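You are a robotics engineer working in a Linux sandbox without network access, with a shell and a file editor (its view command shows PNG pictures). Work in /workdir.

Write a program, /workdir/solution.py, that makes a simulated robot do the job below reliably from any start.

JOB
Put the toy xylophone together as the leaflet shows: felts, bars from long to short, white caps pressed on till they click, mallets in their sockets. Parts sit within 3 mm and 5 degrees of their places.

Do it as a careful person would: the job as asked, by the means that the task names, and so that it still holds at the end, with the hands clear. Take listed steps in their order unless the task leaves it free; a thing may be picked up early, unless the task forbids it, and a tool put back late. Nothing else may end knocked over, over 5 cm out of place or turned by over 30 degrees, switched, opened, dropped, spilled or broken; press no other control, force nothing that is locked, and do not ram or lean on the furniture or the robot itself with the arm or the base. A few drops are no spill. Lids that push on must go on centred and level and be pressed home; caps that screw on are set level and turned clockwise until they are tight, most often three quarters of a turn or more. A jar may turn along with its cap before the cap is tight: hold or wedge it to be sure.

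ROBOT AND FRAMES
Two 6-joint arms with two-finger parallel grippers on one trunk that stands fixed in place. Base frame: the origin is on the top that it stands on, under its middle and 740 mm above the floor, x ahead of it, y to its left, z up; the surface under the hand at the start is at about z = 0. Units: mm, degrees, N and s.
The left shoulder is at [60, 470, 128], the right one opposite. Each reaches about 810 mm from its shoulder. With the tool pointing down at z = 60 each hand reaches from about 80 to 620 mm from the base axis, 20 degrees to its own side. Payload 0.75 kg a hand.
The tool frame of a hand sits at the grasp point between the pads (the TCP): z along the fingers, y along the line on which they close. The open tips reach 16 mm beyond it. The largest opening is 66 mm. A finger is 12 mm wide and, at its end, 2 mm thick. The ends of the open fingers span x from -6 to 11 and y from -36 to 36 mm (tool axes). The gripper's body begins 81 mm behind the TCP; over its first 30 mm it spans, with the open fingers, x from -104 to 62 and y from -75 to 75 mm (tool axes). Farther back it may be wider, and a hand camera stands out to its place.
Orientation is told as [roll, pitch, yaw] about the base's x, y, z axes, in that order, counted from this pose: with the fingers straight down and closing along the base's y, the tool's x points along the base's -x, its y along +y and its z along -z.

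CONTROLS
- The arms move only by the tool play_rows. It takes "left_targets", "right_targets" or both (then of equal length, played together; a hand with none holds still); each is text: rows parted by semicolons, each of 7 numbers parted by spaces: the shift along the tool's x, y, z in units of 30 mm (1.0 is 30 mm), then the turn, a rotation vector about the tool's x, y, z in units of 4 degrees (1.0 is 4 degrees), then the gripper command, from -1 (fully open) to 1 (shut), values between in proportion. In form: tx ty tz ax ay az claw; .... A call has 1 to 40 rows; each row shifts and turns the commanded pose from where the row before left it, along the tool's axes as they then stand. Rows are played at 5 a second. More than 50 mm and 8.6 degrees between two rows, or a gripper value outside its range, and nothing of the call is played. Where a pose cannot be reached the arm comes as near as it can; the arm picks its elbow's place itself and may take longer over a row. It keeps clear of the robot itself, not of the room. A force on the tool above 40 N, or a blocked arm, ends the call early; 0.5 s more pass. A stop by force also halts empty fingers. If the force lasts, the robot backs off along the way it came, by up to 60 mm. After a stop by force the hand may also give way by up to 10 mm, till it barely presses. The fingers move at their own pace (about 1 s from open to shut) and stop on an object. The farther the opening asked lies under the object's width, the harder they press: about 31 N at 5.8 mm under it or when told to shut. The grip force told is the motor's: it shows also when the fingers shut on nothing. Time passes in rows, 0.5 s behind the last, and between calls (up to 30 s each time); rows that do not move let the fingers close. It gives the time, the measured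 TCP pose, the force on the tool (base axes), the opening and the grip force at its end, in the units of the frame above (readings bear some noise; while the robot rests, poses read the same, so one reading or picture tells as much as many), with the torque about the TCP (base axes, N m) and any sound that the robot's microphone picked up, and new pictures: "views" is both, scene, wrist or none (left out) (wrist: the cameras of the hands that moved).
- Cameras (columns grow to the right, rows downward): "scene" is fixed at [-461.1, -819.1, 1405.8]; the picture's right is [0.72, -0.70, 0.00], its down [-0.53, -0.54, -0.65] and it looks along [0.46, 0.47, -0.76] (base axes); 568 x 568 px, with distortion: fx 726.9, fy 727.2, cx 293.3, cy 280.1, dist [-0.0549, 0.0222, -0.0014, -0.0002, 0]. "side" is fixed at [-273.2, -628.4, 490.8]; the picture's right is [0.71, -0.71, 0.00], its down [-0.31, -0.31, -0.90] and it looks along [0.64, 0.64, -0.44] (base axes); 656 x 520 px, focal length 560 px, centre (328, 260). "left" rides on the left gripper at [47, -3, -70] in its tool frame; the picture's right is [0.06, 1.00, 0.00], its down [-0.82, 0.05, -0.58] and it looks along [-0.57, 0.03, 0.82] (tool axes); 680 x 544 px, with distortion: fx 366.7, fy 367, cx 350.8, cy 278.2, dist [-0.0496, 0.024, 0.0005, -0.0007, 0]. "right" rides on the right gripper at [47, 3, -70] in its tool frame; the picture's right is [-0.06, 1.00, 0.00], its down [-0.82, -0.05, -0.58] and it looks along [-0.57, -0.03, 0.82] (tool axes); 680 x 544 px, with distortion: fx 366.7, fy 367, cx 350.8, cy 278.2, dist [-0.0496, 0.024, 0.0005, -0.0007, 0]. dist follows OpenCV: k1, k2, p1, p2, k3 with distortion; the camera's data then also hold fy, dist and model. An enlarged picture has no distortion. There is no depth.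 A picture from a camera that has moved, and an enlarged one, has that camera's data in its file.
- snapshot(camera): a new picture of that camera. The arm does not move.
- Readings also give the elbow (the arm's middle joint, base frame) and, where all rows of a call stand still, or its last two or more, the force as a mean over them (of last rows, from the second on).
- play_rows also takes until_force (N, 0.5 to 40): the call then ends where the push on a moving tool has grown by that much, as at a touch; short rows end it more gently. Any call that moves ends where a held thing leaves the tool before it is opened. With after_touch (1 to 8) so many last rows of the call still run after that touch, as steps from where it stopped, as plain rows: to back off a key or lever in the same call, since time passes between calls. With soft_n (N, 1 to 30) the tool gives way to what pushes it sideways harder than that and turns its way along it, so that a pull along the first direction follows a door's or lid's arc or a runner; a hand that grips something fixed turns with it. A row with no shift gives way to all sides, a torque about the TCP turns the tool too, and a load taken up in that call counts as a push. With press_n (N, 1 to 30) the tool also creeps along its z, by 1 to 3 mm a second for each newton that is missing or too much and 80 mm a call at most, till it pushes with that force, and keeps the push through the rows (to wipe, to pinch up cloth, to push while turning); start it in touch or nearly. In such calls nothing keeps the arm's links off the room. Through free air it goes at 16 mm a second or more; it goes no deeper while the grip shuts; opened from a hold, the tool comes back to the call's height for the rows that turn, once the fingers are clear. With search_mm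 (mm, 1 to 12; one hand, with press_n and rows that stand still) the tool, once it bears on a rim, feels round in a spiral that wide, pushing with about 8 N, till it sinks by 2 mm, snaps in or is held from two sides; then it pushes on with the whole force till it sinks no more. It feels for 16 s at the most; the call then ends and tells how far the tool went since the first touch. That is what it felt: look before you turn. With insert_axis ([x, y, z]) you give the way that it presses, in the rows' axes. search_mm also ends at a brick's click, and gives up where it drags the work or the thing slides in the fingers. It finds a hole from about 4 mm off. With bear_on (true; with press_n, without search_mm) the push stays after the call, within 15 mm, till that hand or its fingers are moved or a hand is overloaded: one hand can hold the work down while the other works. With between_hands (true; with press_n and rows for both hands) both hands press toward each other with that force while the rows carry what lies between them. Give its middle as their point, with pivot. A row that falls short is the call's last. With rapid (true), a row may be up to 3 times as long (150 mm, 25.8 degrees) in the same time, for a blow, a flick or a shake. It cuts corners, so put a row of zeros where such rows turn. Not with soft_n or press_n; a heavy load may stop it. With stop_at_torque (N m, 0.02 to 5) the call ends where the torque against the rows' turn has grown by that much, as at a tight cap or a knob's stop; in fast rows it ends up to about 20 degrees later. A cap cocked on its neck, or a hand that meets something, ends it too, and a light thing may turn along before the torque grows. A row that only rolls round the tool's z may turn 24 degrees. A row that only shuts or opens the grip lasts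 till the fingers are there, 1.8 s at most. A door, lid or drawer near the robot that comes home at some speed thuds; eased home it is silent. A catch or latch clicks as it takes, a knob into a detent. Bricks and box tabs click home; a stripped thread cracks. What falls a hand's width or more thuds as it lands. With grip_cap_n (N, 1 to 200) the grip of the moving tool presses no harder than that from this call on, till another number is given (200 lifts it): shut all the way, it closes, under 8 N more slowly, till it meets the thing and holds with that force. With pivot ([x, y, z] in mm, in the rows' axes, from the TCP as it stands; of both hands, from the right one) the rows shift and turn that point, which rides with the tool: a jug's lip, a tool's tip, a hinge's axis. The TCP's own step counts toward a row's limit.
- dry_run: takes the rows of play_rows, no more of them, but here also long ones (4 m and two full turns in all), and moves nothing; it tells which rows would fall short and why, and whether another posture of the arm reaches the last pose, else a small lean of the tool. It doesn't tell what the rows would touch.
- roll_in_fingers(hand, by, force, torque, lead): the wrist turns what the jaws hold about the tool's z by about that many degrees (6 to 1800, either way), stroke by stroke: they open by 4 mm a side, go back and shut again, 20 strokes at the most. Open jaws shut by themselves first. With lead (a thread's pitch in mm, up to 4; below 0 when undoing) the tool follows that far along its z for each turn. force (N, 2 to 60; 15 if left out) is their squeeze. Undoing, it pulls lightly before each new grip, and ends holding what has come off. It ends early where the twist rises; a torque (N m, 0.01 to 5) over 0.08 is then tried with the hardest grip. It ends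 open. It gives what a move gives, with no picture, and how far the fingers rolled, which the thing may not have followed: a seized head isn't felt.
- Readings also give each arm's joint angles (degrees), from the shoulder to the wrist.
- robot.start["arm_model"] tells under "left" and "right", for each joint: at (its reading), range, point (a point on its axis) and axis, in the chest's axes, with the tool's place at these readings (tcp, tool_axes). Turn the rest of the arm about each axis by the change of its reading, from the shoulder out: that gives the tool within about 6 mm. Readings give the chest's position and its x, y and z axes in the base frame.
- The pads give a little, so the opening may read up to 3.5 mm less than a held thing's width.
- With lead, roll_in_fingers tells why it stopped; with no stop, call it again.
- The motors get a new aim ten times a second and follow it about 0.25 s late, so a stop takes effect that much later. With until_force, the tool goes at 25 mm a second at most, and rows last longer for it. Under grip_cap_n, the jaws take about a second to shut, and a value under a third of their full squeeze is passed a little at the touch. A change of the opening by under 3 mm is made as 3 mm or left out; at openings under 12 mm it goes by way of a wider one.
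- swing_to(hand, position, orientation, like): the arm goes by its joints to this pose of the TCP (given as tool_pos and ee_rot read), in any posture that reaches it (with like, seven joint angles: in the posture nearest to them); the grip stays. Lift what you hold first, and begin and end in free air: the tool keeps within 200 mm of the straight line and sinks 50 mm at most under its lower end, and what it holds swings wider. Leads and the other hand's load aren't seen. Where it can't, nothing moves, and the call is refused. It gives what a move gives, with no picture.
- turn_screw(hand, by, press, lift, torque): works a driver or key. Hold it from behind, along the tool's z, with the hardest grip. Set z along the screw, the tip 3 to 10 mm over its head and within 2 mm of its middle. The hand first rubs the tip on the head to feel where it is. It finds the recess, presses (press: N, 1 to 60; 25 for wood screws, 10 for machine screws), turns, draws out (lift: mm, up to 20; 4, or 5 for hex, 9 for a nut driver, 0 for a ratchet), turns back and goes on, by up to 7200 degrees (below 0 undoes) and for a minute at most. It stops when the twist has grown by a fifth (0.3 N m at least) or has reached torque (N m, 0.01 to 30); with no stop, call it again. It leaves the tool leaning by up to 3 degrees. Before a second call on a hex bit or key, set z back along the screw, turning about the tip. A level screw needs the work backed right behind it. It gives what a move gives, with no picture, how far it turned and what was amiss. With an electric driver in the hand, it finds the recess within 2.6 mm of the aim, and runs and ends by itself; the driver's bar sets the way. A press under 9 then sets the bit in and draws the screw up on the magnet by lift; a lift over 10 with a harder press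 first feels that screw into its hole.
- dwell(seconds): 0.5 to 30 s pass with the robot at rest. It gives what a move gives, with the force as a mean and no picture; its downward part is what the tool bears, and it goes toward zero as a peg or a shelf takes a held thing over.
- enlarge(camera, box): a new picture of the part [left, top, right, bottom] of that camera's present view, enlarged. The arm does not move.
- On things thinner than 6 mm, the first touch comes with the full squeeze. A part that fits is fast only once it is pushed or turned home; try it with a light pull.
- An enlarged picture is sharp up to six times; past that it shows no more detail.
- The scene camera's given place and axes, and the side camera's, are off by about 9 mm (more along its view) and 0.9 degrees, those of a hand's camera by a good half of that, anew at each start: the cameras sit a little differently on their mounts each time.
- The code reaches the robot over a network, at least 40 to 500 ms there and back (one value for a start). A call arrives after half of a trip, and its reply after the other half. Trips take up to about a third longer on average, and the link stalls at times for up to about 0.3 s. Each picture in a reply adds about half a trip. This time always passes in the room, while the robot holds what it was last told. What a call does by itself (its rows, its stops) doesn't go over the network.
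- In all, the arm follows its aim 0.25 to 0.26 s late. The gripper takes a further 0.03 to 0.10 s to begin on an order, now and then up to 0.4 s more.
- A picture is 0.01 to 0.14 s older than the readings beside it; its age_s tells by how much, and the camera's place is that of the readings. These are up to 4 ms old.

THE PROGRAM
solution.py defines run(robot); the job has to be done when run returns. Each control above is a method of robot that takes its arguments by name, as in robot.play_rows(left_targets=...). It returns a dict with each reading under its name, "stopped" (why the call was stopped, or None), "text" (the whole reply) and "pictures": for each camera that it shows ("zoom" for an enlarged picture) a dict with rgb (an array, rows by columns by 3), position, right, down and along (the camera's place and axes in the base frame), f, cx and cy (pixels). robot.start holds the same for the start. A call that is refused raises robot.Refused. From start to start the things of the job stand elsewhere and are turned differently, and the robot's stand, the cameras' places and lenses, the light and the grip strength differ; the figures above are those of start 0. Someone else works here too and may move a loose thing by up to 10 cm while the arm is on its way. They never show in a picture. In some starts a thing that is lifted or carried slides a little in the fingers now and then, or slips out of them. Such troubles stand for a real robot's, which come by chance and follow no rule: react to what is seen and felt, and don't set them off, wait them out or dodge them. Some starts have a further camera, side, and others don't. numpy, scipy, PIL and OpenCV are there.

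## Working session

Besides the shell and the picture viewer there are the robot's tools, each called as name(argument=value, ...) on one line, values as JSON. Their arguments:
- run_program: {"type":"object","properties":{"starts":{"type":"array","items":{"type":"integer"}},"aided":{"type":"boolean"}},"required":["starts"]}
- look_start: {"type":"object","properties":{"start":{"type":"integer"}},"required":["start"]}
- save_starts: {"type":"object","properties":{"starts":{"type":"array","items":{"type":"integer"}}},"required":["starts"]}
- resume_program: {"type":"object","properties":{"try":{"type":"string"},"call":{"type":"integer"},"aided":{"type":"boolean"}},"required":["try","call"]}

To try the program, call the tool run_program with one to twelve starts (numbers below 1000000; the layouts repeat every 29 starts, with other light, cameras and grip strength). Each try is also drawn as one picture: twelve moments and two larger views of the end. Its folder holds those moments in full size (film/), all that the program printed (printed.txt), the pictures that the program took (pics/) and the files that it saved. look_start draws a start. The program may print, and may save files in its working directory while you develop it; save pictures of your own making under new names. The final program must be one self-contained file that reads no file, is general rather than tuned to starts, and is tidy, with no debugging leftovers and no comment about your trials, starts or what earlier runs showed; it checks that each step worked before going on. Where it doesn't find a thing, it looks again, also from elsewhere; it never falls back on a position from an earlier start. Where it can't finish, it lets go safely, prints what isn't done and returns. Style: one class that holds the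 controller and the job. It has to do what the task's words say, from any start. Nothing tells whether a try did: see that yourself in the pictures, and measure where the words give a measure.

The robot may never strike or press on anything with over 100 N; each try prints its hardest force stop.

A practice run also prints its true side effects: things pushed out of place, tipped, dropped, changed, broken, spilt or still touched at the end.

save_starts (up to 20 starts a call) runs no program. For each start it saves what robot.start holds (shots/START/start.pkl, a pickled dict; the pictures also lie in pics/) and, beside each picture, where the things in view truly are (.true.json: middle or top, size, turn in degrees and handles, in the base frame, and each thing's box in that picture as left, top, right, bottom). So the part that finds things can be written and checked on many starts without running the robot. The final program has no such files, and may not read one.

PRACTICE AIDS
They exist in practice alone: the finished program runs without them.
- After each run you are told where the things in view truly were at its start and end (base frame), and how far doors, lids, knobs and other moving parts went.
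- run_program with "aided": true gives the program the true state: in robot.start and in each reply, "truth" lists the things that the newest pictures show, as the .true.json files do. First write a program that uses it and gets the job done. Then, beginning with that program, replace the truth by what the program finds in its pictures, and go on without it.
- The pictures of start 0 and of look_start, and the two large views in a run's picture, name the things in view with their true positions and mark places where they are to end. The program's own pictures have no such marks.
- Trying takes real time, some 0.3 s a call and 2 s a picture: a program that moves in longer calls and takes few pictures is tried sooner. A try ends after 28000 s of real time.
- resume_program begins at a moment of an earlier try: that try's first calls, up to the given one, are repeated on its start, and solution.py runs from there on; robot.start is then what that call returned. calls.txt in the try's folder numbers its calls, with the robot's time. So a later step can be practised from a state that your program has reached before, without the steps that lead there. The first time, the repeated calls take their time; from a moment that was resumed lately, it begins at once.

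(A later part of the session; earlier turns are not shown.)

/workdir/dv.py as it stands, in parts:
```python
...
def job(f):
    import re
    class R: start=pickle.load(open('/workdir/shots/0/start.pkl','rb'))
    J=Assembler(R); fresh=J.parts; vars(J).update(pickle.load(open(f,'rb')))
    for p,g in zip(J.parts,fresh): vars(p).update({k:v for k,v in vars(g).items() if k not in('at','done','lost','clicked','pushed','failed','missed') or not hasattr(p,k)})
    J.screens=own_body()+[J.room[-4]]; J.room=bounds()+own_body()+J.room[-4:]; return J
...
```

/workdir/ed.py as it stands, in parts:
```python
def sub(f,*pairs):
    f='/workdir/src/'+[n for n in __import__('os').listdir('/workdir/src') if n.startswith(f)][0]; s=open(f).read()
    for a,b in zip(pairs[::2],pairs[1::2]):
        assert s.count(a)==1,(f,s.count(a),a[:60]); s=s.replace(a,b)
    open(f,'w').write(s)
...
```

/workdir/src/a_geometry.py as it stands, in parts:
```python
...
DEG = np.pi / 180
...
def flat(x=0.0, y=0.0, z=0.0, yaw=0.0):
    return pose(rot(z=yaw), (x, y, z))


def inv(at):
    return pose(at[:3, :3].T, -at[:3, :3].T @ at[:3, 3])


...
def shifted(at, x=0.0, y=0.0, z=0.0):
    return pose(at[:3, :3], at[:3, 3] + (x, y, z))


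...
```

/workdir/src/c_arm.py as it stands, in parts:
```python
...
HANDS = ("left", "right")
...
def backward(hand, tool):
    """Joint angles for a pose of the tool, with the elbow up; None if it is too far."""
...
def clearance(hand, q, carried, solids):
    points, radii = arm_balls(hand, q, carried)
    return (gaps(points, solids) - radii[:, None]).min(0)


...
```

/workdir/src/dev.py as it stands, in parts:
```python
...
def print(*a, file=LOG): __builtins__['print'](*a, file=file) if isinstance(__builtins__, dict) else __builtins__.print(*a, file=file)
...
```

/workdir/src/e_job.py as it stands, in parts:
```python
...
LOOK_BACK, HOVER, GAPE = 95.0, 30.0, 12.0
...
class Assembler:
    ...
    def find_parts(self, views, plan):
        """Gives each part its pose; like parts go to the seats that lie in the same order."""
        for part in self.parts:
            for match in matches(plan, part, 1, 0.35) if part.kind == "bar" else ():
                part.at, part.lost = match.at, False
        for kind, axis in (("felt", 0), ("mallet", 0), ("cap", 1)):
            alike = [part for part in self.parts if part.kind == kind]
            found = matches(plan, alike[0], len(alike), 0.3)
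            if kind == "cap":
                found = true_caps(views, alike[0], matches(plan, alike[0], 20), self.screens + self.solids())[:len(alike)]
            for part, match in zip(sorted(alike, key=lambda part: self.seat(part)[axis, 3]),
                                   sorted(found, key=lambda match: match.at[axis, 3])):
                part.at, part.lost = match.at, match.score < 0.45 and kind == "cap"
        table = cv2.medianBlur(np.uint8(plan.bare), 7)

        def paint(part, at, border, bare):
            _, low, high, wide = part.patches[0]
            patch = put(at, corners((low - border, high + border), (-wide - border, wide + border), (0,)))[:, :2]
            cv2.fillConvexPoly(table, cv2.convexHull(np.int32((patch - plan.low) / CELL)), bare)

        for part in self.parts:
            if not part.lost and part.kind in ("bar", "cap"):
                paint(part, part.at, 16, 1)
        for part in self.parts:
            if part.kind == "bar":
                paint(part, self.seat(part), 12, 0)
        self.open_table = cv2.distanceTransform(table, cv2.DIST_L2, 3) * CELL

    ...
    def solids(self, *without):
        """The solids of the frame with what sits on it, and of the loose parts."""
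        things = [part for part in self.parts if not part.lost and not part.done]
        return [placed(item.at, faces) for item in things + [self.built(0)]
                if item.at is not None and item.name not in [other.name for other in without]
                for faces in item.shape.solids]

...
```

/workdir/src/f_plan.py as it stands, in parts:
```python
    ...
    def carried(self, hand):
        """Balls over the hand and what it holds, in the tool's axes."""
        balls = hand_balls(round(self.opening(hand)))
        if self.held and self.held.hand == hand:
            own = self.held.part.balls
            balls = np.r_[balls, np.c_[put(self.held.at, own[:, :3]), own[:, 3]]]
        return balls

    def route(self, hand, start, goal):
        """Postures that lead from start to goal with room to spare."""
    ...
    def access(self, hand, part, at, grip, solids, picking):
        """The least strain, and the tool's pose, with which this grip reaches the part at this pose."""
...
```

```bash
cd /workdir && cat src/f_plan.py src/g_steps.py src/h_run.py
```

```text
    # ------------------------------------------------------------ planning

    def carried(self, hand):
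        """Balls over the hand and what it holds, in the tool's axes."""
        balls = hand_balls(round(self.opening(hand)))
        if self.held and self.held.hand == hand:
            own = self.held.part.balls
            balls = np.r_[balls, np.c_[put(self.held.at, own[:, :3]), own[:, 3]]]
        return balls

    def route(self, hand, start, goal):
        """Postures that lead from start to goal with room to spare."""
        balls, solids = self.carried(hand), self.room + self.solids()
        ends = np.minimum(*(clearance(hand, q, balls, solids) for q in (start, goal)))
        chance, detours = np.random.default_rng(0), []
        for q, back, up in product((start, (start + goal) / 2, goal), (0, 70, 160), (40, 100, 180)):
            detours.append(backward(hand, shifted(forward(hand, q), -back * np.cos(q[0]), -back * np.sin(q[0]), up)))
        detours += [start + (goal - start) * chance.random(6) + chance.normal((0, -0.35, 0, 0, 0, 0), 0.22)
                    for _ in range(80)]
        detours = [q for q in detours if leeway(q) > 8 and q[4] > 0.2]
        for margins in (np.minimum(24, ends - 3), np.minimum(10, ends - 6)):
            def roomy(q):
                return (clearance(hand, q, balls, solids) > margins).all()
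            way = shortest_way([start, goal] + list(filter(roomy, detours)), roomy)
            if way:
                return way
        raise RuntimeError("there is no free way")

    def strain(self, hand, tools, opening, solids):
        """How awkward it is for the hand to work at these poses; infinite if it cannot."""
        tool = tools[0]
        if tool[2, 2] > -np.cos(72 * DEG):
            return np.inf
        postures = [backward(hand, one) for one in tools]
        play = min(map(leeway, postures))
        if play < 4:
            return np.inf
        span = max(norm(links(hand, q)[2] - shoulder(hand)) for q in postures)
        wrist = min(q[4] for q in postures) / DEG
        if span > 598 or wrist < 10 or np.ptp(postures, axis=0).max() > 1:
            return np.inf
        spare = np.inf
        for q in postures:
            room = clearance(hand, q, hand_balls(opening), solids)
            if room.min() < 0:
                return np.inf
            spare = min(spare, room[1:].min())
        excess = np.array([np.arccos(-tool[2, 2]) / (28 * DEG), -2 * tool[2, 0], (span - 520) / 40,
                           (span - 582) / 6, (32 - wrist) / 8, (14 - play) / 3.5])
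        return (excess.clip(0) ** 2).sum() + 18 / (1 + spare)

    def viewpoints(self, hand, at, length, distance, count):
        """Poses that look at a thing of about this half length, from postures as unlike as can be."""
        chance, solids, choices = np.random.default_rng(1), self.room + self.solids(), []
        for _ in range(600):
            turn = rot(*chance.normal(0, 0.35, 2), 0) @ rot(z=chance.uniform(-np.pi, np.pi)) @ DOWN
            target = put(at, (chance.uniform(-length, length), 0, 30))
            tool = pose(turn, target - turn @ (-20, 0, distance + chance.uniform(-30, 30)))
            if tool[2, 3] > 150 and self.strain(hand, [tool, shifted(tool, 25, z=-25)], 66, solids) < 6:
                choices.append((backward(hand, tool), tool))
        chosen = choices[:1]
        while 0 < len(chosen) < min(count, len(choices)):
            chosen.append(max(choices, key=lambda one: min(norm((one[0] - q) * (2, 2, 2, 2, 2, 1)) for q, _ in chosen)))
        return [tool for _, tool in sorted(chosen, key=lambda one: one[0][5])]

    def access(self, hand, part, at, grip, solids, picking):
        """The least strain, and the tool's pose, with which this grip reaches the part at this pose."""
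        best = (np.inf, None)
        for turn in part.turns:
            tool = at @ turn @ grip
            if abs(tool[2, 1]) < 0.14:
                far = tool @ flat(z=-LOOK_BACK) if picking else shifted(tool, z=part.entry + HOVER + 20)
                tools = [shifted(tool, z=1.5), shifted(tool, z=HOVER), far]
                cost = self.strain(hand, tools, part.width + (GAPE if picking else 8), solids)
                best = min(best, (cost + 300 * tool[2, 1] ** 2, tool), key=lambda one: one[0])
        return best

    def plan(self, part):
        """The next carry of a part: hand, pose to grip it, and where to put it (None for its seat)."""
        solids = self.room + self.solids(part)
        ways = {}
        for picking, at in ((True, part.at), (False, self.seat(part))):
            ways[picking] = [Item(hand=hand, grip=grip, tool=tool, cost=cost + dislike(part, hand, grip))
                             for hand in HANDS for grip in part.grasps
                             for cost, tool in [self.access(hand, part, at, grip, solids, picking)]]
        cost, pick = min(((a.cost + b.cost, a) for a, b in zip(ways[True], ways[False])), key=lambda one: one[0])
        best = Item(cost=cost, hand=pick.hand, grip=pick.grip, tool=pick.tool, stop=None)
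        picks, places = (sorted((way for way in ways[key] if way.cost < np.inf), key=lambda way: way.cost)[:5]
                         for key in (True, False))
        if picks and places and cost > picks[0].cost + places[0].cost + 9:
            for stop in self.stops(part, solids, 60 if cost < np.inf else 400):
                down = [(way.cost + self.access(way.hand, part, stop, way.grip, solids, False)[0], way) for way in picks]
                first, pick = min(down, key=lambda one: one[0])
                if first + places[0].cost + 7 < best.cost:
                    second = min(way.cost + self.access(way.hand, part, stop, way.grip, solids, True)[0] for way in places)
                    if first + second + 7 < best.cost:
                        best = Item(cost=first + second + 7, hand=pick.hand, grip=pick.grip, tool=pick.tool, stop=stop)
                if best.cost < picks[0].cost + places[0].cost + 7 + 1.5 * (2 + 5 * (part.kind == "mallet")):
                    break
        if best.cost == np.inf:
            part.lost = True
            raise RuntimeError("neither hand can bring it to its place")
        return best

    def crowded(self, part, at):
        """Whether bars that go on before a part would overhang the fingers' way to it at this pose."""
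        before = [other for other in takewhile(lambda one: one is not part, self.parts) if other.kind == "bar"]
        solids = [placed(self.seat(other), faces) for other in before for faces in other.shape.solids]
        return bool(solids) and gaps(np.array([(*at[:2, 3], 40)]), solids).min() < part.width / 2 + 20

    def stops(self, part, solids, count):
        """Free places on the table where the part can wait for another grip, the handiest first."""
        chance, rest = np.random.default_rng(len(part.failed)), part.rests[-1 if part.at[2, 2] < 0 else 0]
        xs, ys, yaws = chance.uniform((50, -330, -np.pi), (480, 330, np.pi), (30000, 3)).T
        points = np.c_[xs, ys][:, None] + np.c_[np.cos(yaws), np.sin(yaws)][:, None] * part.balls[:, :1]
        cells = np.int32((points - AREA[0]) / CELL).clip(0)
        room = (self.open_table[cells[..., 1], cells[..., 0]] - part.balls[:, 3]).min(1)
        order = np.argsort(np.hypot(xs - 170, 1.5 * ys) + 8 * (24 - room).clip(0) + chance.exponential(250, len(xs)))
        for index in order[room[order] > 8]:
            at = flat(xs[index], ys[index], yaw=yaws[index]) @ rest
            if (gaps(put(at, part.balls[:, :3]), solids[1:]).min(1) - part.balls[:, 3]).min() > 10 and not self.crowded(part, at):
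                count -= 1
                yield at
            if not count:
                return

    # ------------------------------------------------------------ measuring at close range

    def see_loose(self, hand, part):
        """Looks at a loose part again; tells how far it lies from where it was thought to be."""
        before, lying = part.at, part.at[2, 3] < part.height + 3
        turns, shifts = ((0.4, 0.4, 3), (6, 6, 1.0)) if lying else ((2, 2, 3), (6, 6, 3))
        found = self.spot(self.look(hand), part, doubt(before, flat(*before[:3, 3]), turns, shifts))
        if not found:
            part.lost = True
            part.missed.append(before)
            raise RuntimeError("it is not where it was")
        part.at = found.at
        return norm(put(before, part.balls[:, :3]) - put(part.at, part.balls[:, :3])).max()

    def see_frame(self, view, held=()):
        """The frame's pose as this view has it, which takes up the arm's remaining error."""
        at, others = self.frame.at, self.solids(self.frame) + list(held)
        spread = doubt(at, view.eye, 0.25, 2) + doubt(at, at, (0, 0, 0.4), (1.5, 1.5, 0))
        found = fit(view, self.built(0.5).shape, at, spread, others)
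        if found.share < LOCKED:
            wider = fit(view, self.built(0.5).shape, at, 4 * spread, others, WIDE)
            found = wider if wider.share > found.share + 0.03 else found
        if found.share < LOCKED - 0.12 or found.count < 40:
            return None
        spread = found.spread + doubt(found.at, found.at, 0.15, 0.7)
        found = fit(view, self.built(0).shape, found.at, spread, others, WIDE[3:])
        self.frame.at = flat(*found.at[:2, 3], 0, heading(found.at))
        return found.at

    def see_held(self, view):
        """Measures how the part sits in the fingers; gives its solids."""
        held, tool = self.held, self.tool(view.hand)
        at, tips, others = tool @ held.at, tool @ pose(place=TIP), self.solids()
        found = fit(view, held.part.shape, at, doubt(at, tips, (0.7, 1.5, 0.7), (1.5, 1.2, 1.0)), others)
        for swung in (0, -10, 10, -22, 22) if found.share < LOCKED + 0.1 else (0,):
            guess = tips @ pose(rot(y=swung * DEG)) @ inv(tips) @ at
            slid = fit(view, held.part.shape, guess, doubt(guess, tips, (1.5, 6, 1.5), (6, 1.2, 4)), others, WIDE)
            found = slid if slid.share > found.share + 0.03 else found
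        if found.share < LOCKED - 0.1:
            raise RuntimeError("it cannot be made out in the fingers")
        held.at = inv(tool) @ found.at
        return [placed(found.at, faces) for faces in held.part.shape.solids]

    def holding(self, hand, part):
        return abs(self.opening(hand) - part.width + 1.2) < 3

    def seated(self, part, at):
        """Whether a part that is seen at this pose is on its pins or in its socket."""
        seat, axis = self.seat(part), 2 if part.kind == "cap" else 0
        lean = norm(np.cross(at[:3, axis], seat[:3, axis])) / DEG
        return norm(put(at, part.lead) - put(seat, part.lead)) < 3.5 and lean < (9 if part.kind == "cap" else 5)

    def check(self, hand, part):
        """Looks whether the part that was just let go sits in its place."""
        view = self.look(hand)
        seen = self.see_frame(view)
        self.frame.lost = seen is None
        if seen is not None:
            guess = seen @ inv(self.frame.at) @ part.at
            found = fit(view, part.shape, guess, doubt(guess, guess, 1.5, 2), self.solids(part))
            part.at = self.frame.at @ inv(seen) @ found.at
            if found.share > LOCKED - 0.05 and self.seated(part, part.at):
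                return
        part.lost = True
        raise RuntimeError("it is not seen in its place")

    # ------------------------------------------------------------ handling

    def fetch(self, part):
        """Grips a part and lifts it; gives the plan for carrying it."""
        for _ in range(6):
            way = self.way = self.plan(part)
            hand, grip = way.hand, inv(part.at) @ way.tool
            self.engage(hand)
            self.travel(hand, way.tool @ flat(z=-LOOK_BACK))
            if self.see_loose(hand, part) > 14:
                continue
            self.grip(hand, part.width + GAPE)
            self.move(hand, shifted(part.at @ grip, z=HOVER))
            if self.see_loose(hand, part) < 7:
                break
            self.rise(hand, 60)
        else:
            raise RuntimeError("it does not stay in one place")
        if self.glide(hand, part.at @ grip, TIP) > 3:
            raise RuntimeError("the fingers do not get down to it")
        self.grip(hand, 0)
        if not self.holding(hand, part):
            raise RuntimeError("the fingers did not close on it")
        off = (inv(self.tool(hand)) @ part.at - inv(grip))[:3, 3]
        self.held, part.lost = Item(hand=hand, part=part, at=shifted(inv(grip), off[0], 0, off[2])), True
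        self.rise(hand, 70)
        return way

    def release(self, at):
        """Lets go of the held part, which rests at this pose, and draws the hand back."""
        hand, part = self.held.hand, self.held.part
        self.held, part.at, part.lost = None, at, False
        self.grip(hand, part.width + 9)
        if part.kind == "mallet" and at[2, 0] > 0.7:
            start = self.tool(hand)
            for back in (25, 60):
                self.move(hand, start @ flat(z=-back))
        else:
            self.rise(hand, 20)
            self.rise(hand, 55)
        self.grip(hand, 66)

    def put_down(self, stops):
        """Lays the held part on the table, at the first of these stops that the hand can reach."""
        hand, part = self.held.hand, self.held.part
        solids = self.room + self.solids()
        tools = (self.access(hand, part, stop, inv(self.held.at), solids, False)[1] for stop in stops)
        tool = next((tool for tool in tools if tool is not None), None)
        if tool is None:
            raise RuntimeError("there is no room to put it down")
        at = tool @ self.held.at
        self.engage(hand)
        self.travel(hand, shifted(tool, z=HOVER + 10))
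        self.see_held(self.look(hand))
        self.glide(hand, shifted(at @ inv(self.held.at), z=-4), self.held.at[:3, 3], 9, 2.5)
        self.release(at)

    def set_in(self):
        """Lowers the held part onto its pins or into its socket and lets go of it."""
        hand, part = self.held.hand, self.held.part
        seat, misses, above = None, 0, part.entry + HOVER
        for _ in range(12):
            if seat is None:
                _, tool = self.access(hand, part, self.seat(part), inv(self.held.at), self.room + self.solids(), False)
                if tool is None:
                    raise RuntimeError("it cannot be brought to its place in this grip")
                seat = inv(self.frame.at) @ tool @ self.held.at
                self.engage(hand)
                self.travel(hand, shifted(tool, z=above))
            view = self.look(hand)
            seen = self.see_frame(view, self.see_held(view))
            if seen is None:
                self.rise(hand, 60)
                self.search(self.frame)
                seat = None
                continue
            goal = seen @ seat @ inv(self.held.at)
            off = norm(untwist(inv(self.tool(hand)) @ shifted(goal, z=above)) * np.repeat((200, 1), 3))
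            if off > 40:
                seat = None
            elif off > 16:
                self.move(hand, shifted(goal, z=above))
            else:
                aside = (0, 0, 1.3, -1.3, 2.6, -2.6)[misses] * unit(goal[:2, 0] + goal[:2, 2] * np.sign(goal[2, 0]))
                if self.lower_in(hand, part, shifted(goal, *aside)):
                    return self.release(self.frame.at @ seat)
                misses += 1
                self.move(hand, shifted(self.tool(hand), z=12))
                self.move(hand, shifted(goal, z=above))
                if misses > 5:
                    break
        raise RuntimeError("it does not go on")

    def lower_in(self, hand, part, goal):
        """Tells whether the part went on; a cap is also pressed till it clicks."""
        lead = put(self.held.at, part.lead)
        height = self.glide(hand, goal, lead, part.entry)
        if part.kind == "cap" and height < part.entry - 3.5 and not self.clicked:
            self.glide(hand, shifted(goal, z=-4.5), lead, 12, 22)
        part.clicked = self.clicked
        return height < (part.entry - 3.5 if part.kind == "cap" else 7.5) or self.clicked

    def push_home(self, part):
        """Presses a cap that sits on its pin with the tips of the shut fingers, till it clicks."""
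        solids, top = self.room + self.solids(part), self.seat(part) @ flat(z=7)
        ways = [(*self.access(hand, part, top, grasp(0, abs(lean) / 12, lean), solids, False), hand)
                for hand in HANDS for lean in (0, 15, -15, 30, -30)]
        _, tool, hand = min(ways, key=lambda way: way[0])
        if tool is None:
            raise RuntimeError("neither hand can press it")
        grip = inv(self.frame.at) @ tool
        self.engage(hand)
        self.travel(hand, shifted(tool, z=HOVER + 10))
        seen = self.see_frame(self.look(hand))
        if seen is None:
            self.frame.lost = True
            raise RuntimeError("the frame is not where it was")
        self.grip(hand, 0)
        self.glide(hand, shifted(seen @ grip, z=-4), TIP, 14, 30)
        part.clicked = self.clicked
        self.rise(hand, 60)
        self.grip(hand, 66)
        if not part.clicked:
            raise RuntimeError("it does not click")

    # ------------------------------------------------------------ the steps

    def advance(self, part):
        """Brings a part one carry nearer to its place; tells whether it is home."""
        if not self.seated(part, part.at) or part.pushed:
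            way, part.pushed = self.fetch(part), False
            if way.stop is not None:
                self.put_down([way.stop])
                return False
            self.set_in()
            self.check(way.hand, part)
        if part.kind == "cap" and not part.clicked:
            self.push_home(part)
        part.done = True
        return True

    def make_room(self, part):
        """Moves a part away from the frame if it lies too close; tells whether it now lies well."""
        if not self.crowded(part, part.at):
            return True
        self.fetch(part)
        self.put_down(self.stops(part, self.room + self.solids(), 600))
        return False

    def recover(self):
        """After a mishap: lays down what is still held, and brings the hand up, open."""
        hand, held = self.held.hand if self.held else self.working, self.held
        tips = put(self.tool(hand), TIP)
        if held and self.holding(hand, held.part):
            self.rise(hand, np.clip(140 - tips[2], 0, 60))
            held.part.at = self.tool(hand) @ held.at
            return self.put_down(self.stops(held.part, self.room + self.solids(), 600))
        if held:
            self.held, held.part.at = None, flat(*tips[:2], held.part.height)
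        self.grip(hand, np.clip(self.opening(hand) + 10, 30, 66))
        self.rise(hand, np.clip(150 - tips[2], 0, 70))
        self.grip(hand, 66)

    def persist(self, step, part):
        """Repeats a step on a part, recovering from mishaps, till it is done; tells whether it is."""
        troubles = 0
        for _ in range(24):
            try:
                self.way = None
                if troubles:
                    self.recover()
                for sought in (self.frame, part):
                    if sought.lost:
                        self.search(sought)
                if step(part):
                    return True
                troubles = 0
            except RuntimeError as trouble:
                print(f"{part.name}: {trouble}")
                part.failed += [self.way] * bool(self.way)
                troubles += 1
                if troubles > 7:
                    break
        return False

    def withdraw(self):
        """Ends with both hands empty and clear of the work."""
        for _ in range(3):
            try:
                if not self.parts[-1].done:
                    self.recover()
                return self.park()
            except RuntimeError as trouble:
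                print(f"on withdrawing: {trouble}")

    def work(self):
        try:
            self.survey()
            steps = [(self.make_room, part) for part in self.parts if not part.lost and self.crowded(part, part.at)]
            steps += [(self.advance, part) for part in self.parts]
            all(self.persist(step, part) for step, part in steps)
        except RuntimeError as trouble:
            print(f"survey: {trouble}")
        self.withdraw()
        left = [part.name for part in self.parts if not part.done]
        print("Not done: " + ", ".join(left) if left else "The xylophone is put together.")


def run(robot):
    Assembler(robot).work()
```

```bash
cd /workdir && cat src/dev.py build.sh sum.sh ed.py
```

```text
# ======================================================================== dev only
import pickle, time, traceback, sys
np.set_printoptions(precision=1, suppress=True, linewidth=200)
_fit = fit
LOG = open('log.txt', 'w', buffering=1)
def log(*a): print(*a, file=LOG)
def fit(view, shape, guess, spread, others=(), rounds=NEAR):
    r = _fit(view, shape, guess, spread, others, rounds)
    if hasattr(view, 'n') and not getattr(view, 'quiet', 0):
        d = untwist(inv(guess) @ r.at); sd = np.sqrt(np.diag(r.spread))
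        log('   fit', view.n, 'frame' if len(shape.solids) > 9 else 'part ', len(rounds), 'share %.2f n %d' % (r.share, r.count), 'd', d[:3] / DEG, d[3:], 'sd', np.array2string(np.r_[sd[:3] / DEG, sd[3:]], precision=2))
        view.fits.append((shape, r.at, list(others), r.share, guess, spread))
    return r
class Dev(Assembler):
    calls = 0; pics = 0; last = None; trace = None
    def act(self, control, **a):
        self.calls += 1
        try: Assembler.act(self, control, **a)
        finally:
            r = self.reading; extra = {k: v for k, v in r.items() if v and not k.startswith(('left_', 'right_', 'chest')) and k not in ('t', 'text', 'pictures') and 'joints allow' not in k}
            if extra: log('   EXTRA', self.calls, extra)
            if control != 'swing_to':
                h = self.working or 'left'; log('   %d %s' % (self.calls, control), 'claw %.2f' % self.claw[h], 'w', r[h + '_grip_width'], 'F', r[h + '_force'], self.tool(h)[:3, 3])
            if self.trace is not None: self.trace.append((self.tool(a['hand']), self.aim[a['hand']], self.joints(a['hand']), r[a['hand'] + '_force']))
    def flush(self):
        v = self.last
        if v is not None:
            d = {k: x for k, x in vars(v).items() if k not in ('soft', 'lab', 'rgb', 'free')}; d['usual'] = self.usual_tone.get(v.hand); d['errors'] = self.errors[v.hand]
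            pickle.dump({k: [(vars(f[0]),) + f[1:] for f in x] if k == 'fits' else x for k, x in d.items()}, open('p%03d.pkl' % v.n, 'wb')); cv2.imwrite('p%03d.png' % v.n, v.rgb[:, :, ::-1]); del v.rgb
        self.last = None
    def look(self, hand):
        self.flush(); self.calls += 1; self.pics += 1
        snap = self.robot.snapshot; got = []
        class Tap:
            def snapshot(_, **k): got.append(snap(**k)); return got[0]
        robot, self.robot = self.robot, Tap()
        try: v = Assembler.look(self, hand)
        finally: self.robot = robot
        v.rgb = np.asarray(got[0]['pictures'][hand]['rgb']); v.n = self.pics; v.fits = []; v.quiet = self.open_table is None; self.last = v
        return v
    def glide(self, hand, goal, lead, entry=0.0, *a, **k):
        self.trace = []
        try: return Assembler.glide(self, hand, goal, lead, entry, *a, **k)
        finally:
            T, self.trace = self.trace, None
            E = np.array([put(t[0], lead) - put(goal, lead) for t in T]); C = np.array([put(forward(hand, t[1] + self.errors[hand][:6]), lead) - put(goal, lead) for t in T])
            if len(T):
                i = np.argmin(abs(E[:, 2] - entry)); ang = Rotation.from_matrix(T[i][0][:3, :3] @ goal[:3, :3].T).as_rotvec() / DEG
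                log('   glide', hand, goal[:3, 3], 'entry %.0f end %.1f' % (entry, E[-1, 2]), 'miss', E[i, :2], 'ang', np.array2string(ang, precision=2), 'q', T[i][2] / DEG)
                log('      z ', E[:, 2]); log('      lag', E[:, 2] - C[:, 2]); log('      xy', norm(E[:, :2])); log('      Fz', np.array([t[3][2] for t in T]))
                pickle.dump((hand, goal, entry, lead, self.errors[hand], T), open('g%04d.pkl' % self.calls, 'wb'))
    def plan(self, part):
        w = Assembler.plan(self, part); log('  plan', part.name, w.hand, 'cost %.1f lean %.0f' % (w.cost, np.arccos(-w.tool[2, 2]) / DEG), 'at', part.at[:3, 3], 'stop', None if w.stop is None else w.stop[:3, 3]); return w
    def calibrate(self, sights, views):
        n = len(sights); Assembler.calibrate(self, sights, views)
        log('calib', n, len(sights), self.frame.at[:2, 3], '%.2f' % (heading(self.frame.at) / DEG), *[np.r_[e[:9] / DEG, e[9:]] for e in self.errors.values()])
    def check(self, hand, part):
        try: Assembler.check(self, hand, part)
        finally: log('  check', part.name, not part.lost, part.clicked)
    def guarded(self, f, part):
        try: return f(self, part)
        except RuntimeError as e: log('TROUBLE', part.name, 'call', self.calls, 'pic', self.pics, e); self.save('t%04d' % self.calls); raise
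    def advance(self, part): return self.guarded(Assembler.advance, part)
    def search(self, part): return self.guarded(Assembler.search, part)
    def make_room(self, part): log('  make_room', part.name); return self.guarded(Assembler.make_room, part)
    def recover(self):
        log('  recover', bool(self.held), self.opening(self.working), self.tool(self.working)[:3, 3])
        try: Assembler.recover(self)
        except RuntimeError as e: log('TROUBLE in recover', 'call', self.calls, 'pic', self.pics, e); raise
    def pick_out(self, part, views, *a):
        for v in views: v.quiet = 1
        r = Assembler.pick_out(self, part, views, *a); log('  pick_out', part.name, [v.n for v in views], r, None if part.at is None else (part.at[:3, 3], part.at[2, :3]))
        if r: views[-1].fits.append((part.shape, part.at, [], 0, None, None))
        return r
    def push_home(self, part): log('  push_home', part.name); Assembler.push_home(self, part)
    def save(self, name):
        self.flush(); pickle.dump({k: v for k, v in vars(self).items() if k not in ('robot', 'reading')}, open(name + '.pkl', 'wb'))
    def persist(self, step, part):
        i = [p is part for p in self.parts].index(True)
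        if part.done: return True
        if i >= STOP: raise SystemExit
        self.save(('s%02d' if step == self.advance else 'm%02d') % i); log('PART', i, part.name, 'call', self.calls, 't', self.reading['t'], time.strftime('%X'))
        return Assembler.persist(self, step, part)
    def survey(self):
        if RESUME:
            d = pickle.load(open('/workdir/runs/' + RESUME + '.pkl', 'rb')); fresh = self.parts; vars(self).update(d)
            for p, f in zip(self.parts, fresh): vars(p).update({k: v for k, v in vars(f).items() if k not in ('at', 'done', 'lost', 'clicked', 'pushed', 'failed', 'missed')})
            self.frame.lost = False; self.screens = own_body() + [self.room[-4]]; self.room = bounds() + own_body() + self.room[-4:]
            for p in self.parts + [self.frame]: vars(p).setdefault('failed', []); vars(p).setdefault('missed', [])
            return
        Assembler.survey(self); self.save('sur'); log('survey', [(p.name, 'LOST' * p.lost, None if p.at is None else p.at[:2, 3].round()) for p in self.parts], self.room[-3][0, 3], self.room[-2][0, 3])
def print(*a, file=LOG): __builtins__['print'](*a, file=file) if isinstance(__builtins__, dict) else __builtins__.print(*a, file=file)
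def run(robot):
    job = Dev(robot)
    try: job.work()
    except SystemExit: pass
    except Exception: log(traceback.format_exc())
    job.save('send'); log('END call', job.calls, 'done', sum(p.done for p in job.parts)); print('done', sum(p.done for p in job.parts), file=sys.stdout)
#!/bin/bash
# build.sh [STOP [RESUME [extra.py]]]   |   build.sh final
cd /workdir
if [ "$1" = final ]; then cat src/[a-h]_*.py > solution.py
else (cat src/[a-h]_*.py; echo; echo "STOP=${1:-99}; RESUME='$2'"; cat src/dev.py $3) > solution.py; fi
python -m py_compile solution.py
#!/bin/bash
for d in runs/$1_start*; do echo "== $d $(grep END $d/log.txt) plans $(grep -c ' plan ' $d/log.txt) relays $(grep ' plan ' $d/log.txt | grep -vc None) push $(grep -c push_home $d/log.txt) thuds $(grep -c -i thud $d/log.txt)"; grep -E "TROUBLE|pick_out|Error|on withdrawing|^survey:" $d/log.txt | sed 's/array//g; s/(the readings.*//' | cut -c1-150 | head -${2:-8}; done
def sub(f,*pairs):
    f='/workdir/src/'+[n for n in __import__('os').listdir('/workdir/src') if n.startswith(f)][0]; s=open(f).read()
    for a,b in zip(pairs[::2],pairs[1::2]):
        assert s.count(a)==1,(f,s.count(a),a[:60]); s=s.replace(a,b)
    open(f,'w').write(s)
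def method(f,name,new):
    import re
    f='/workdir/src/'+[n for n in __import__('os').listdir('/workdir/src') if n.startswith(f)][0]; s=open(f).read()
    m=re.search(r'^( *)def '+name+r'\(',s,re.M); ind=m.group(1); e=re.compile(r'\n\n+(?= {0,%d}\S)'%len(ind)).search(s,m.end())
    s=s[:m.start()]+new.strip('\n')+(s[e.start():] if e else '\n'); open(f,'w').write(s)
```

```bash
cd /workdir && python - <<'E'
from ed import *
sub('e_job', 'part.at, part.lost = match.at, match.score < 0.45 and kind == "cap"', 'part.at, part.lost = match.at, kind == "cap" and bool(match.score < 0.45)')
E
./build.sh && echo ok
```

```text
ok
```

run_program(starts=[2,26])

```text
start 2: the program ran to its end; ended at 1406 s after 1131 calls; force stops 0; side effects: none; picture: runs/027_start2/film.png
truly, at the start (base frame, mm): xylophone frame middle [278.0, -22.0, 28.0], turned -88.0 degrees; felt strip middle [394.0, 26.0, 13.0], turned -85.0 degrees; felt strip middle [442.0, 31.0, 13.0], turned -85.0 degrees; red xylophone bar middle [276.0, -334.0, 5.0], turned -121.0 degrees; orange xylophone bar middle [285.0, 269.0, 5.0], turned 104.0 degrees; yellow xylophone bar middle [360.0, -353.0, 5.0], turned -88.0 degrees; green xylophone bar middle [49.0, 194.0, 5.0], turned -150.0 degrees; teal xylophone bar middle [382.0, 296.0, 5.0], turned -81.0 degrees; blue xylophone bar middle [109.0, 51.0, 5.0], turned -115.0 degrees; purple xylophone bar middle [100.0, 331.0, 5.0], turned 41.0 degrees; pink xylophone bar middle [130.0, -193.0, 5.0], turned 54.0 degrees; wooden mallet middle [412.0, -250.0, 15.0], turned 178.0 degrees; wooden mallet middle [457.0, -252.0, 15.0], turned -2.0 degrees; pin cap middle [303.0, 441.0, 7.0], turned 59.0 degrees; pin cap middle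 [222.0, 296.0, 7.0], turned 66.0 degrees; pin cap middle [200.0, 236.0, 7.0], turned -71.0 degrees
truly, at the end (base frame, mm): xylophone frame middle [277.0, -21.0, 28.0], turned -88.0 degrees; felt strip middle [235.0, -9.0, 33.0], turned -85.0 degrees; felt strip middle [317.0, -6.0, 33.0], turned -92.0 degrees; red xylophone bar middle [273.0, 125.0, 40.0], turned -178.0 degrees; orange xylophone bar middle [274.0, 87.0, 40.0], turned 2.0 degrees; yellow xylophone bar middle [275.0, 49.0, 40.0], turned -178.0 degrees; green xylophone bar middle [276.0, 11.0, 40.0], turned -178.0 degrees; teal xylophone bar middle [277.0, -27.0, 40.0], turned -178.0 degrees; blue xylophone bar middle [278.0, -64.0, 40.0], turned 2.0 degrees; purple xylophone bar middle [281.0, -102.0, 40.0], turned 2.0 degrees; pink xylophone bar middle [281.0, -141.0, 40.0], turned -178.0 degrees; wooden mallet middle [259.0, -181.0, 89.0], turned 83.0 degrees; wooden mallet middle [306.0, -179.0, 89.0], turned 117.0 degrees; pin cap middle [224.0, 124.0, 53.0], turned 105.0 degrees; pin cap middle [238.0, -28.0, 53.0], turned -157.0 degrees; pin cap middle [245.0, -104.0, 53.0], turned 8.0 degrees
done 20

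start 26: the program ran to its end; ended at 1208 s after 1148 calls; force stops 0; side effects: none; picture: runs/027_start26/film.png
truly, at the start (base frame, mm): xylophone frame middle [278.0, 54.0, 28.0], turned 84.0 degrees; felt strip middle [458.0, 22.0, 13.0], turned -93.0 degrees; felt strip middle [506.0, 20.0, 13.0], turned -93.0 degrees; red xylophone bar middle [104.0, -183.0, 5.0], turned -172.0 degrees; orange xylophone bar middle [350.0, 344.0, 5.0], turned -90.0 degrees; yellow xylophone bar middle [365.0, -274.0, 5.0], turned -66.0 degrees; green xylophone bar middle [173.0, 311.0, 5.0], turned -5.0 degrees; teal xylophone bar middle [420.0, 381.0, 5.0], turned 98.0 degrees; blue xylophone bar middle [204.0, -371.0, 5.0], turned 142.0 degrees; purple xylophone bar middle [275.0, 326.0, 5.0], turned -91.0 degrees; pink xylophone bar middle [413.0, -440.0, 5.0], turned 151.0 degrees; wooden mallet middle [466.0, -240.0, 15.0], turned -178.0 degrees; wooden mallet middle [511.0, -238.0, 15.0], turned 2.0 degrees; pin cap middle [475.0, 309.0, 7.0], turned 58.0 degrees; pin cap middle [476.0, 521.0, 7.0], turned 158.0 degrees; pin cap middle [532.0, 333.0, 7.0], turned -61.0 degrees
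truly, at the end (base frame, mm): xylophone frame middle [279.0, 53.0, 28.0], turned 84.0 degrees; felt strip middle [238.0, 41.0, 33.0], turned -99.0 degrees; felt strip middle [317.0, 36.0, 33.0], turned -92.0 degrees; red xylophone bar middle [265.0, -94.0, 40.0], turned 174.0 degrees; orange xylophone bar middle [267.0, -55.0, 40.0], turned 174.0 degrees; yellow xylophone bar middle [271.0, -18.0, 40.0], turned -5.0 degrees; green xylophone bar middle [276.0, 20.0, 40.0], turned 174.0 degrees; teal xylophone bar middle [280.0, 57.0, 40.0], turned -6.0 degrees; blue xylophone bar middle [283.0, 96.0, 40.0], turned 174.0 degrees; purple xylophone bar middle [287.0, 133.0, 40.0], turned 174.0 degrees; pink xylophone bar middle [290.0, 171.0, 40.0], turned 174.0 degrees; wooden mallet middle [271.0, 213.0, 89.0], turned 34.0 degrees; wooden mallet middle [318.0, 211.0, 89.0], turned -72.0 degrees; pin cap middle [314.0, -60.0, 53.0], turned -98.0 degrees; pin cap middle [324.0, 168.0, 53.0], turned 109.0 degrees; pin cap middle [316.0, -22.0, 53.0], turned -109.0 degrees
done 20
```

```bash
cd /workdir && ./sum.sh 027 && grep -h "^survey" runs/027*/log.txt | sed 's/array//g; s/np.float64//g' | cut -c1-900 | tail -1
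```

```text
== runs/027_start2 END call 1131 done 20 plans 25 relays 2 push 0 thuds 0
TROUBLE blue bar call 473 pic 69 it is not where it was
  pick_out blue bar [70, 71, 72, 73] True (([118.9, -13.8,   6. ]), ([-0., -0.,  1.]))
TROUBLE blue bar call 500 pic 73 there is no free way
TROUBLE blue bar call 503 pic 73 there is no free way
TROUBLE purple bar call 570 pic 79 there is no free way
== runs/027_start26 END call 1148 done 20 plans 24 relays 3 push 0 thuds 0
TROUBLE mallet 2 call 1082 pic 120 it is not where it was
  pick_out mallet 2 [121, 122, 123, 124] True (([ 471.9, -217.7,   12.1]), ([-0. , -0.3,  1. ]))
survey [('felt 1', '', ([510.,  22.])), ('felt 2', '', ([462.,  24.])), ('red bar', '', ([ 108., -182.])), ('orange bar', '', ([350., 346.])), ('yellow bar', '', ([ 370., -272.])), ('green bar', '', ([172., 312.])), ('teal bar', '', ([420., 384.])), ('blue bar', '', ([ 210., -370.])), ('purple bar', '', ([276., 326.])), ('pink bar', '', ([ 418., -436.])), ('cap 1', '', ([400., -34.])), ('cap 2', '', ([476., 314.])), ('cap 3', '', ([534., 338.])), ('cap 4', '', ([472., 362.])), ('cap 5', '', ([284., 426.])), ('cap 6', '', ([520., 442.])), ('cap 7', '', ([406., 482.])), ('cap 8', '', ([476., 522.])), ('mallet 1', '', ([ 520., -214.])), ('mallet 2', '', ([ 474., -210.]))] 700.0 616.0
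```

View /workdir/runs/027_start26/film.png

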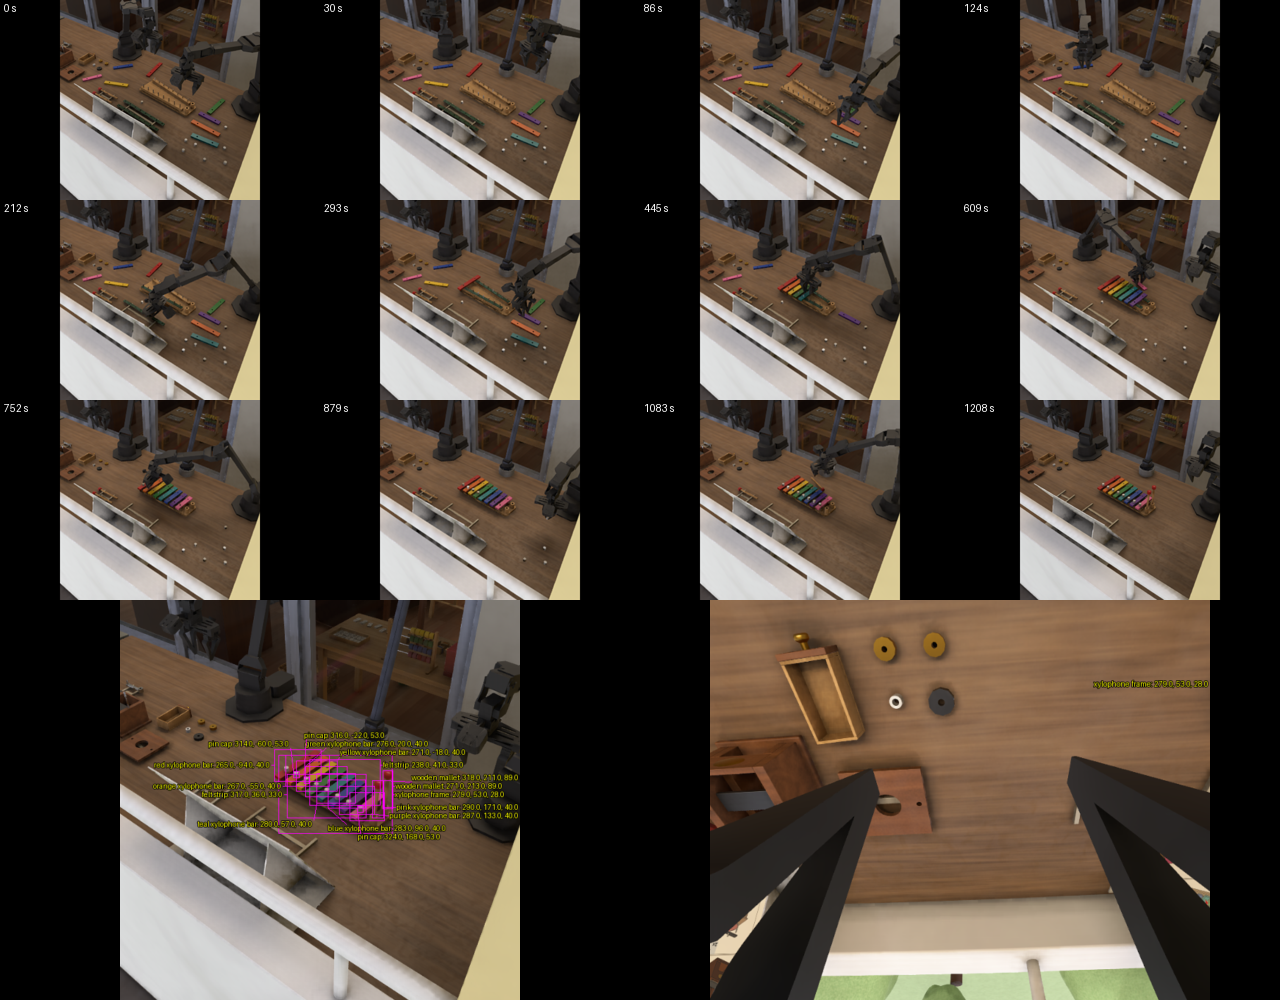

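```bash
cd /workdir && cat dv.py | head -40; grep -n -E "plan|TROUBLE|recover|PART" runs/027_start2/log.txt | sed -n '14,40p' | cut -c1-170; grep -B6 "TROUBLE mallet" runs/027_start26/log.txt | cut -c1-200
```

```text
import glob,json,pickle,time
exec(''.join(open(f).read() for f in sorted(glob.glob('/workdir/src/[a-g]_*.py'))))
np.set_printoptions(precision=2,suppress=True,linewidth=160)
def truth(n): return json.load(open(glob.glob(f'/workdir/shots/{n%29}/pics/*scene.true.json')[0]))['things']
def tpose(t,z=None): return flat(*t['centre'][:2],t['centre'][2] if z is None else z,t['yaw']*DEG)
def loadview(f):
    d=pickle.load(open(f+'.pkl','rb')); c=d['cam']; h=d['hand']; r=d['read']; rgb=cv2.imread(f+'.png')[:,:,::-1].copy()
    T=pose(Rotation.from_euler('xyz',r[h+'_ee_rot'],degrees=True).as_matrix()@DOWN,r[h+'_tool_pos'])
    U,_,V=np.linalg.svd(np.array([c['right'],c['down'],c['along']]).T); eye=pose(U@V,c['position'])
    v=Item(hand=h,rgb=rgb,eye=eye,read=eye,mount=inv(T)@eye,q=backward(h,T),focal=np.array([c['f'],c.get('fy',c['f'])]),centre=np.array([c['cx'],c['cy']])-.5,dist=np.array(c.get('dist',[0]*5)),opening=r[h+'_grip_width'])
    prep(v); v.free=free_pixels(v,v.mount); return v
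def survey(n):
    V={h:[loadview(f'/workdir/runs/016_start{n}/{h}{k}') for k in range(7)] for h in HANDS}
    for h,vs in V.items():
        t=np.median(np.concatenate([tones(v.soft[:150:3,::3].reshape(-1,3)) for v in vs]),0)
        for v in vs: v.table=table_tone(v,t)
    return V
def show(plan):
    t=plan.tone+np.float32([4.55,.25,.28]); g=t[...,0]-(t[...,1]-t[...,2])/3
    return np.uint8(np.clip(np.exp(np.dstack([g-t[...,2],g,g+t[...,1]]))-8,0,255)*plan.seen[...,None])
def overlay(v,items,sc=1):
    im=cv2.resize(v.rgb[:,:,::-1],None,fx=sc,fy=sc,interpolation=cv2.INTER_CUBIC).copy()
    for shape,at,others in items:
        P,_=outline_points(v,shape,at,others)
        for x,y in (project(v,put(inv(v.eye)@at,P))+.5)*sc-.5: im[int(round(y)),int(round(x))]=(255,255,0)
    return im
def calsurvey(n):
    E,at=pickle.load(open('/workdir/cal16.pkl','rb'))[n]; V=survey(n); A=V['left']+V['right']
    for v in A: v.eye=true_eye(v,E[v.hand]); v.free=free_pixels(v,v.mount@twist(E[v.hand][6:]))
    return A,at
NS=(0,1,2,3,5,8,12,14,16,20,24,26)
def job(f):
    import re
    class R: start=pickle.load(open('/workdir/shots/0/start.pkl','rb'))
    J=Assembler(R); fresh=J.parts; vars(J).update(pickle.load(open(f,'rb')))
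    for p,g in zip(J.parts,fresh): vars(p).update({k:v for k,v in vars(g).items() if k not in('at','done','lost','clicked','pushed','failed','missed') or not hasattr(p,k)})
    J.screens=own_body()+[J.room[-4]]; J.room=bounds()+own_body()+J.room[-4:]; return J
def prep(v): v.soft=cv2.GaussianBlur(v.rgb,(0,0),.8); v.lab=np.int16(cv2.GaussianBlur(cv2.cvtColor(np.float32(v.rgb)/255,cv2.COLOR_RGB2Lab),(0,0),.7)*64)
180:PART 6 teal bar call 406 t 523.1 22:07:49
181:  plan teal bar left cost 4.8 lean 10 at [382. 298.   5.] stop None
223:PART 7 blue bar call 463 t 585.5 22:09:04
224:  plan blue bar right cost 5.7 lean 10 at [108.  50.   5.] stop None
232:TROUBLE blue bar call 473 pic 69 it is not where it was
234:  recover False 35.8 [117.1  71.2  51.3]
238:  plan blue bar right cost 7.3 lean 10 at [118.9 -13.8   6. ] stop None
239:TROUBLE blue bar call 500 pic 73 there is no free way
241:  recover False 65.8 [-45.1 164.  183.6]
244:  plan blue bar right cost 10.3 lean 10 at [118.9 -13.8   6. ] stop None
245:TROUBLE blue bar call 503 pic 73 there is no free way
247:  recover False 65.8 [-45.2 164.  183.4]
250:  plan blue bar left cost 10.5 lean 20 at [118.9 -13.8   6. ] stop None
275:PART 8 purple bar call 551 t 703.9 22:10:39
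276:  plan purple bar left cost 17.8 lean 30 at [ 98. 330.   5.] stop [106.7  98.8   5. ]
286:TROUBLE purple bar call 570 pic 79 there is no free way
288:  recover True 23.0 [ 69.4 307.2  85.7]
298:  plan purple bar right cost 7.3 lean 10 at [91.  94.1  5. ] stop None
323:PART 9 pink bar call 638 t 808.5 22:12:13
324:  plan pink bar right cost 3.2 lean 0 at [ 130. -196.    5.] stop None
349:PART 10 cap 1 call 678 t 854.7 22:13:02
350:  plan cap 1 left cost 2.2 lean 0 at [302. 440.   7.] stop None
381:PART 11 cap 2 call 724 t 914.1 22:14:50
382:  plan cap 2 left cost 2.1 lean 0 at [356. 412.   7.] stop None
413:PART 12 cap 3 call 763 t 960.9 22:16:00
414:  plan cap 3 left cost 2.2 lean 0 at [502. 364.   7.] stop None
445:PART 13 cap 4 call 805 t 1012.6 22:17:48
   fit 119 part  3 share 0.79 n 168 d [-0. -1. -0.] [0.1 1.  1.9] sd [1.5  1.27 0.13 2.   0.08 1.05]
  check mallet 1 True False
PART 19 mallet 2 call 1077 t 1125.0 22:26:20
  plan mallet 2 right cost 11.1 lean 28 at [ 474. -210.   15.] stop None
   fit 120 part  3 share 0.30 n 91 d [ 0.  -0.1  5.6] [ 4.9  0.  -0.5] sd [0.4  0.4  0.15 1.53 0.14 0.91]
   fit 120 part  4 share 0.31 n 92 d [ 0.  -0.1  5.4] [ 4.9  0.  -0.4] sd [0.4  0.4  0.15 1.52 0.14 0.91]
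TROUBLE mallet 2 call 1082 pic 120 it is not where it was
```

```bash
cd /workdir && cat > t23.py <<'E'
from dv import *
import sys
J=job(sys.argv[1]); h=J.way.hand
J.reading={k+'_grip_width':(J.held.part.width if J.held and J.held.hand==k else 66) for k in HANDS}
start=J.aim[h]
if J.held:
    tool=J.access(h,J.held.part,J.way.stop,inv(J.held.at),J.room+J.solids(),False)[1]; goal=backward(h,shifted(tool,z=40))
else: goal=backward(h,J.way.tool@flat(z=-LOOK_BACK))
S=J.room+J.solids(); B=J.carried(h)
print(h,start/DEG,goal/DEG); print(clearance(h,start,B,S)[:12]); print(clearance(h,goal,B,S)[:12])
t=time.time()
try: print([ (q/DEG).round() for q in J.route(h,start,goal)])
except RuntimeError as e: print(e)
print(time.time()-t)
E
python t23.py runs/027_start2/t0500.pkl; python t23.py runs/027_start2/t0570.pkl; python vw.py 1 1 027_start26:120
```

```text
right [  5.98 -25.55 100.3    4.08 104.41   6.84] [80.31 40.41 50.86  2.01 98.73 16.94]
[215.33 738.37  75.33 359.52 381.82 793.94  50.33 284.34 251.75 930.75 152.62 289.93]
[ 97.33 243.03  54.21  39.26  82.03 261.6   29.21 312.93 413.82 404.81 209.65  87.06]
[array([80., 40., 51.,  2., 99., 17.])]
0.10502505302429199
left [-105.83  -13.67  137.65   14.58   79.64   26.1 ] [ -68.45   -3.26  135.23  -40.68   32.05 -104.23]
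[ 59.46   0.99 511.33 115.15 126.61  53.2  578.86 322.04 504.96 -16.21 563.97 263.23]
[ 33.    82.76 384.07  29.93  47.36  64.76 436.16 273.84 427.18  36.14 403.75 155.31]
[array([-82., -14., 133.,   4.,  39.,  -3.]), array([-87., -13., 132., -12.,  65., -41.]), array([ -68.,   -3.,  135.,  -41.,   32., -104.])]
0.21768426895141602
```

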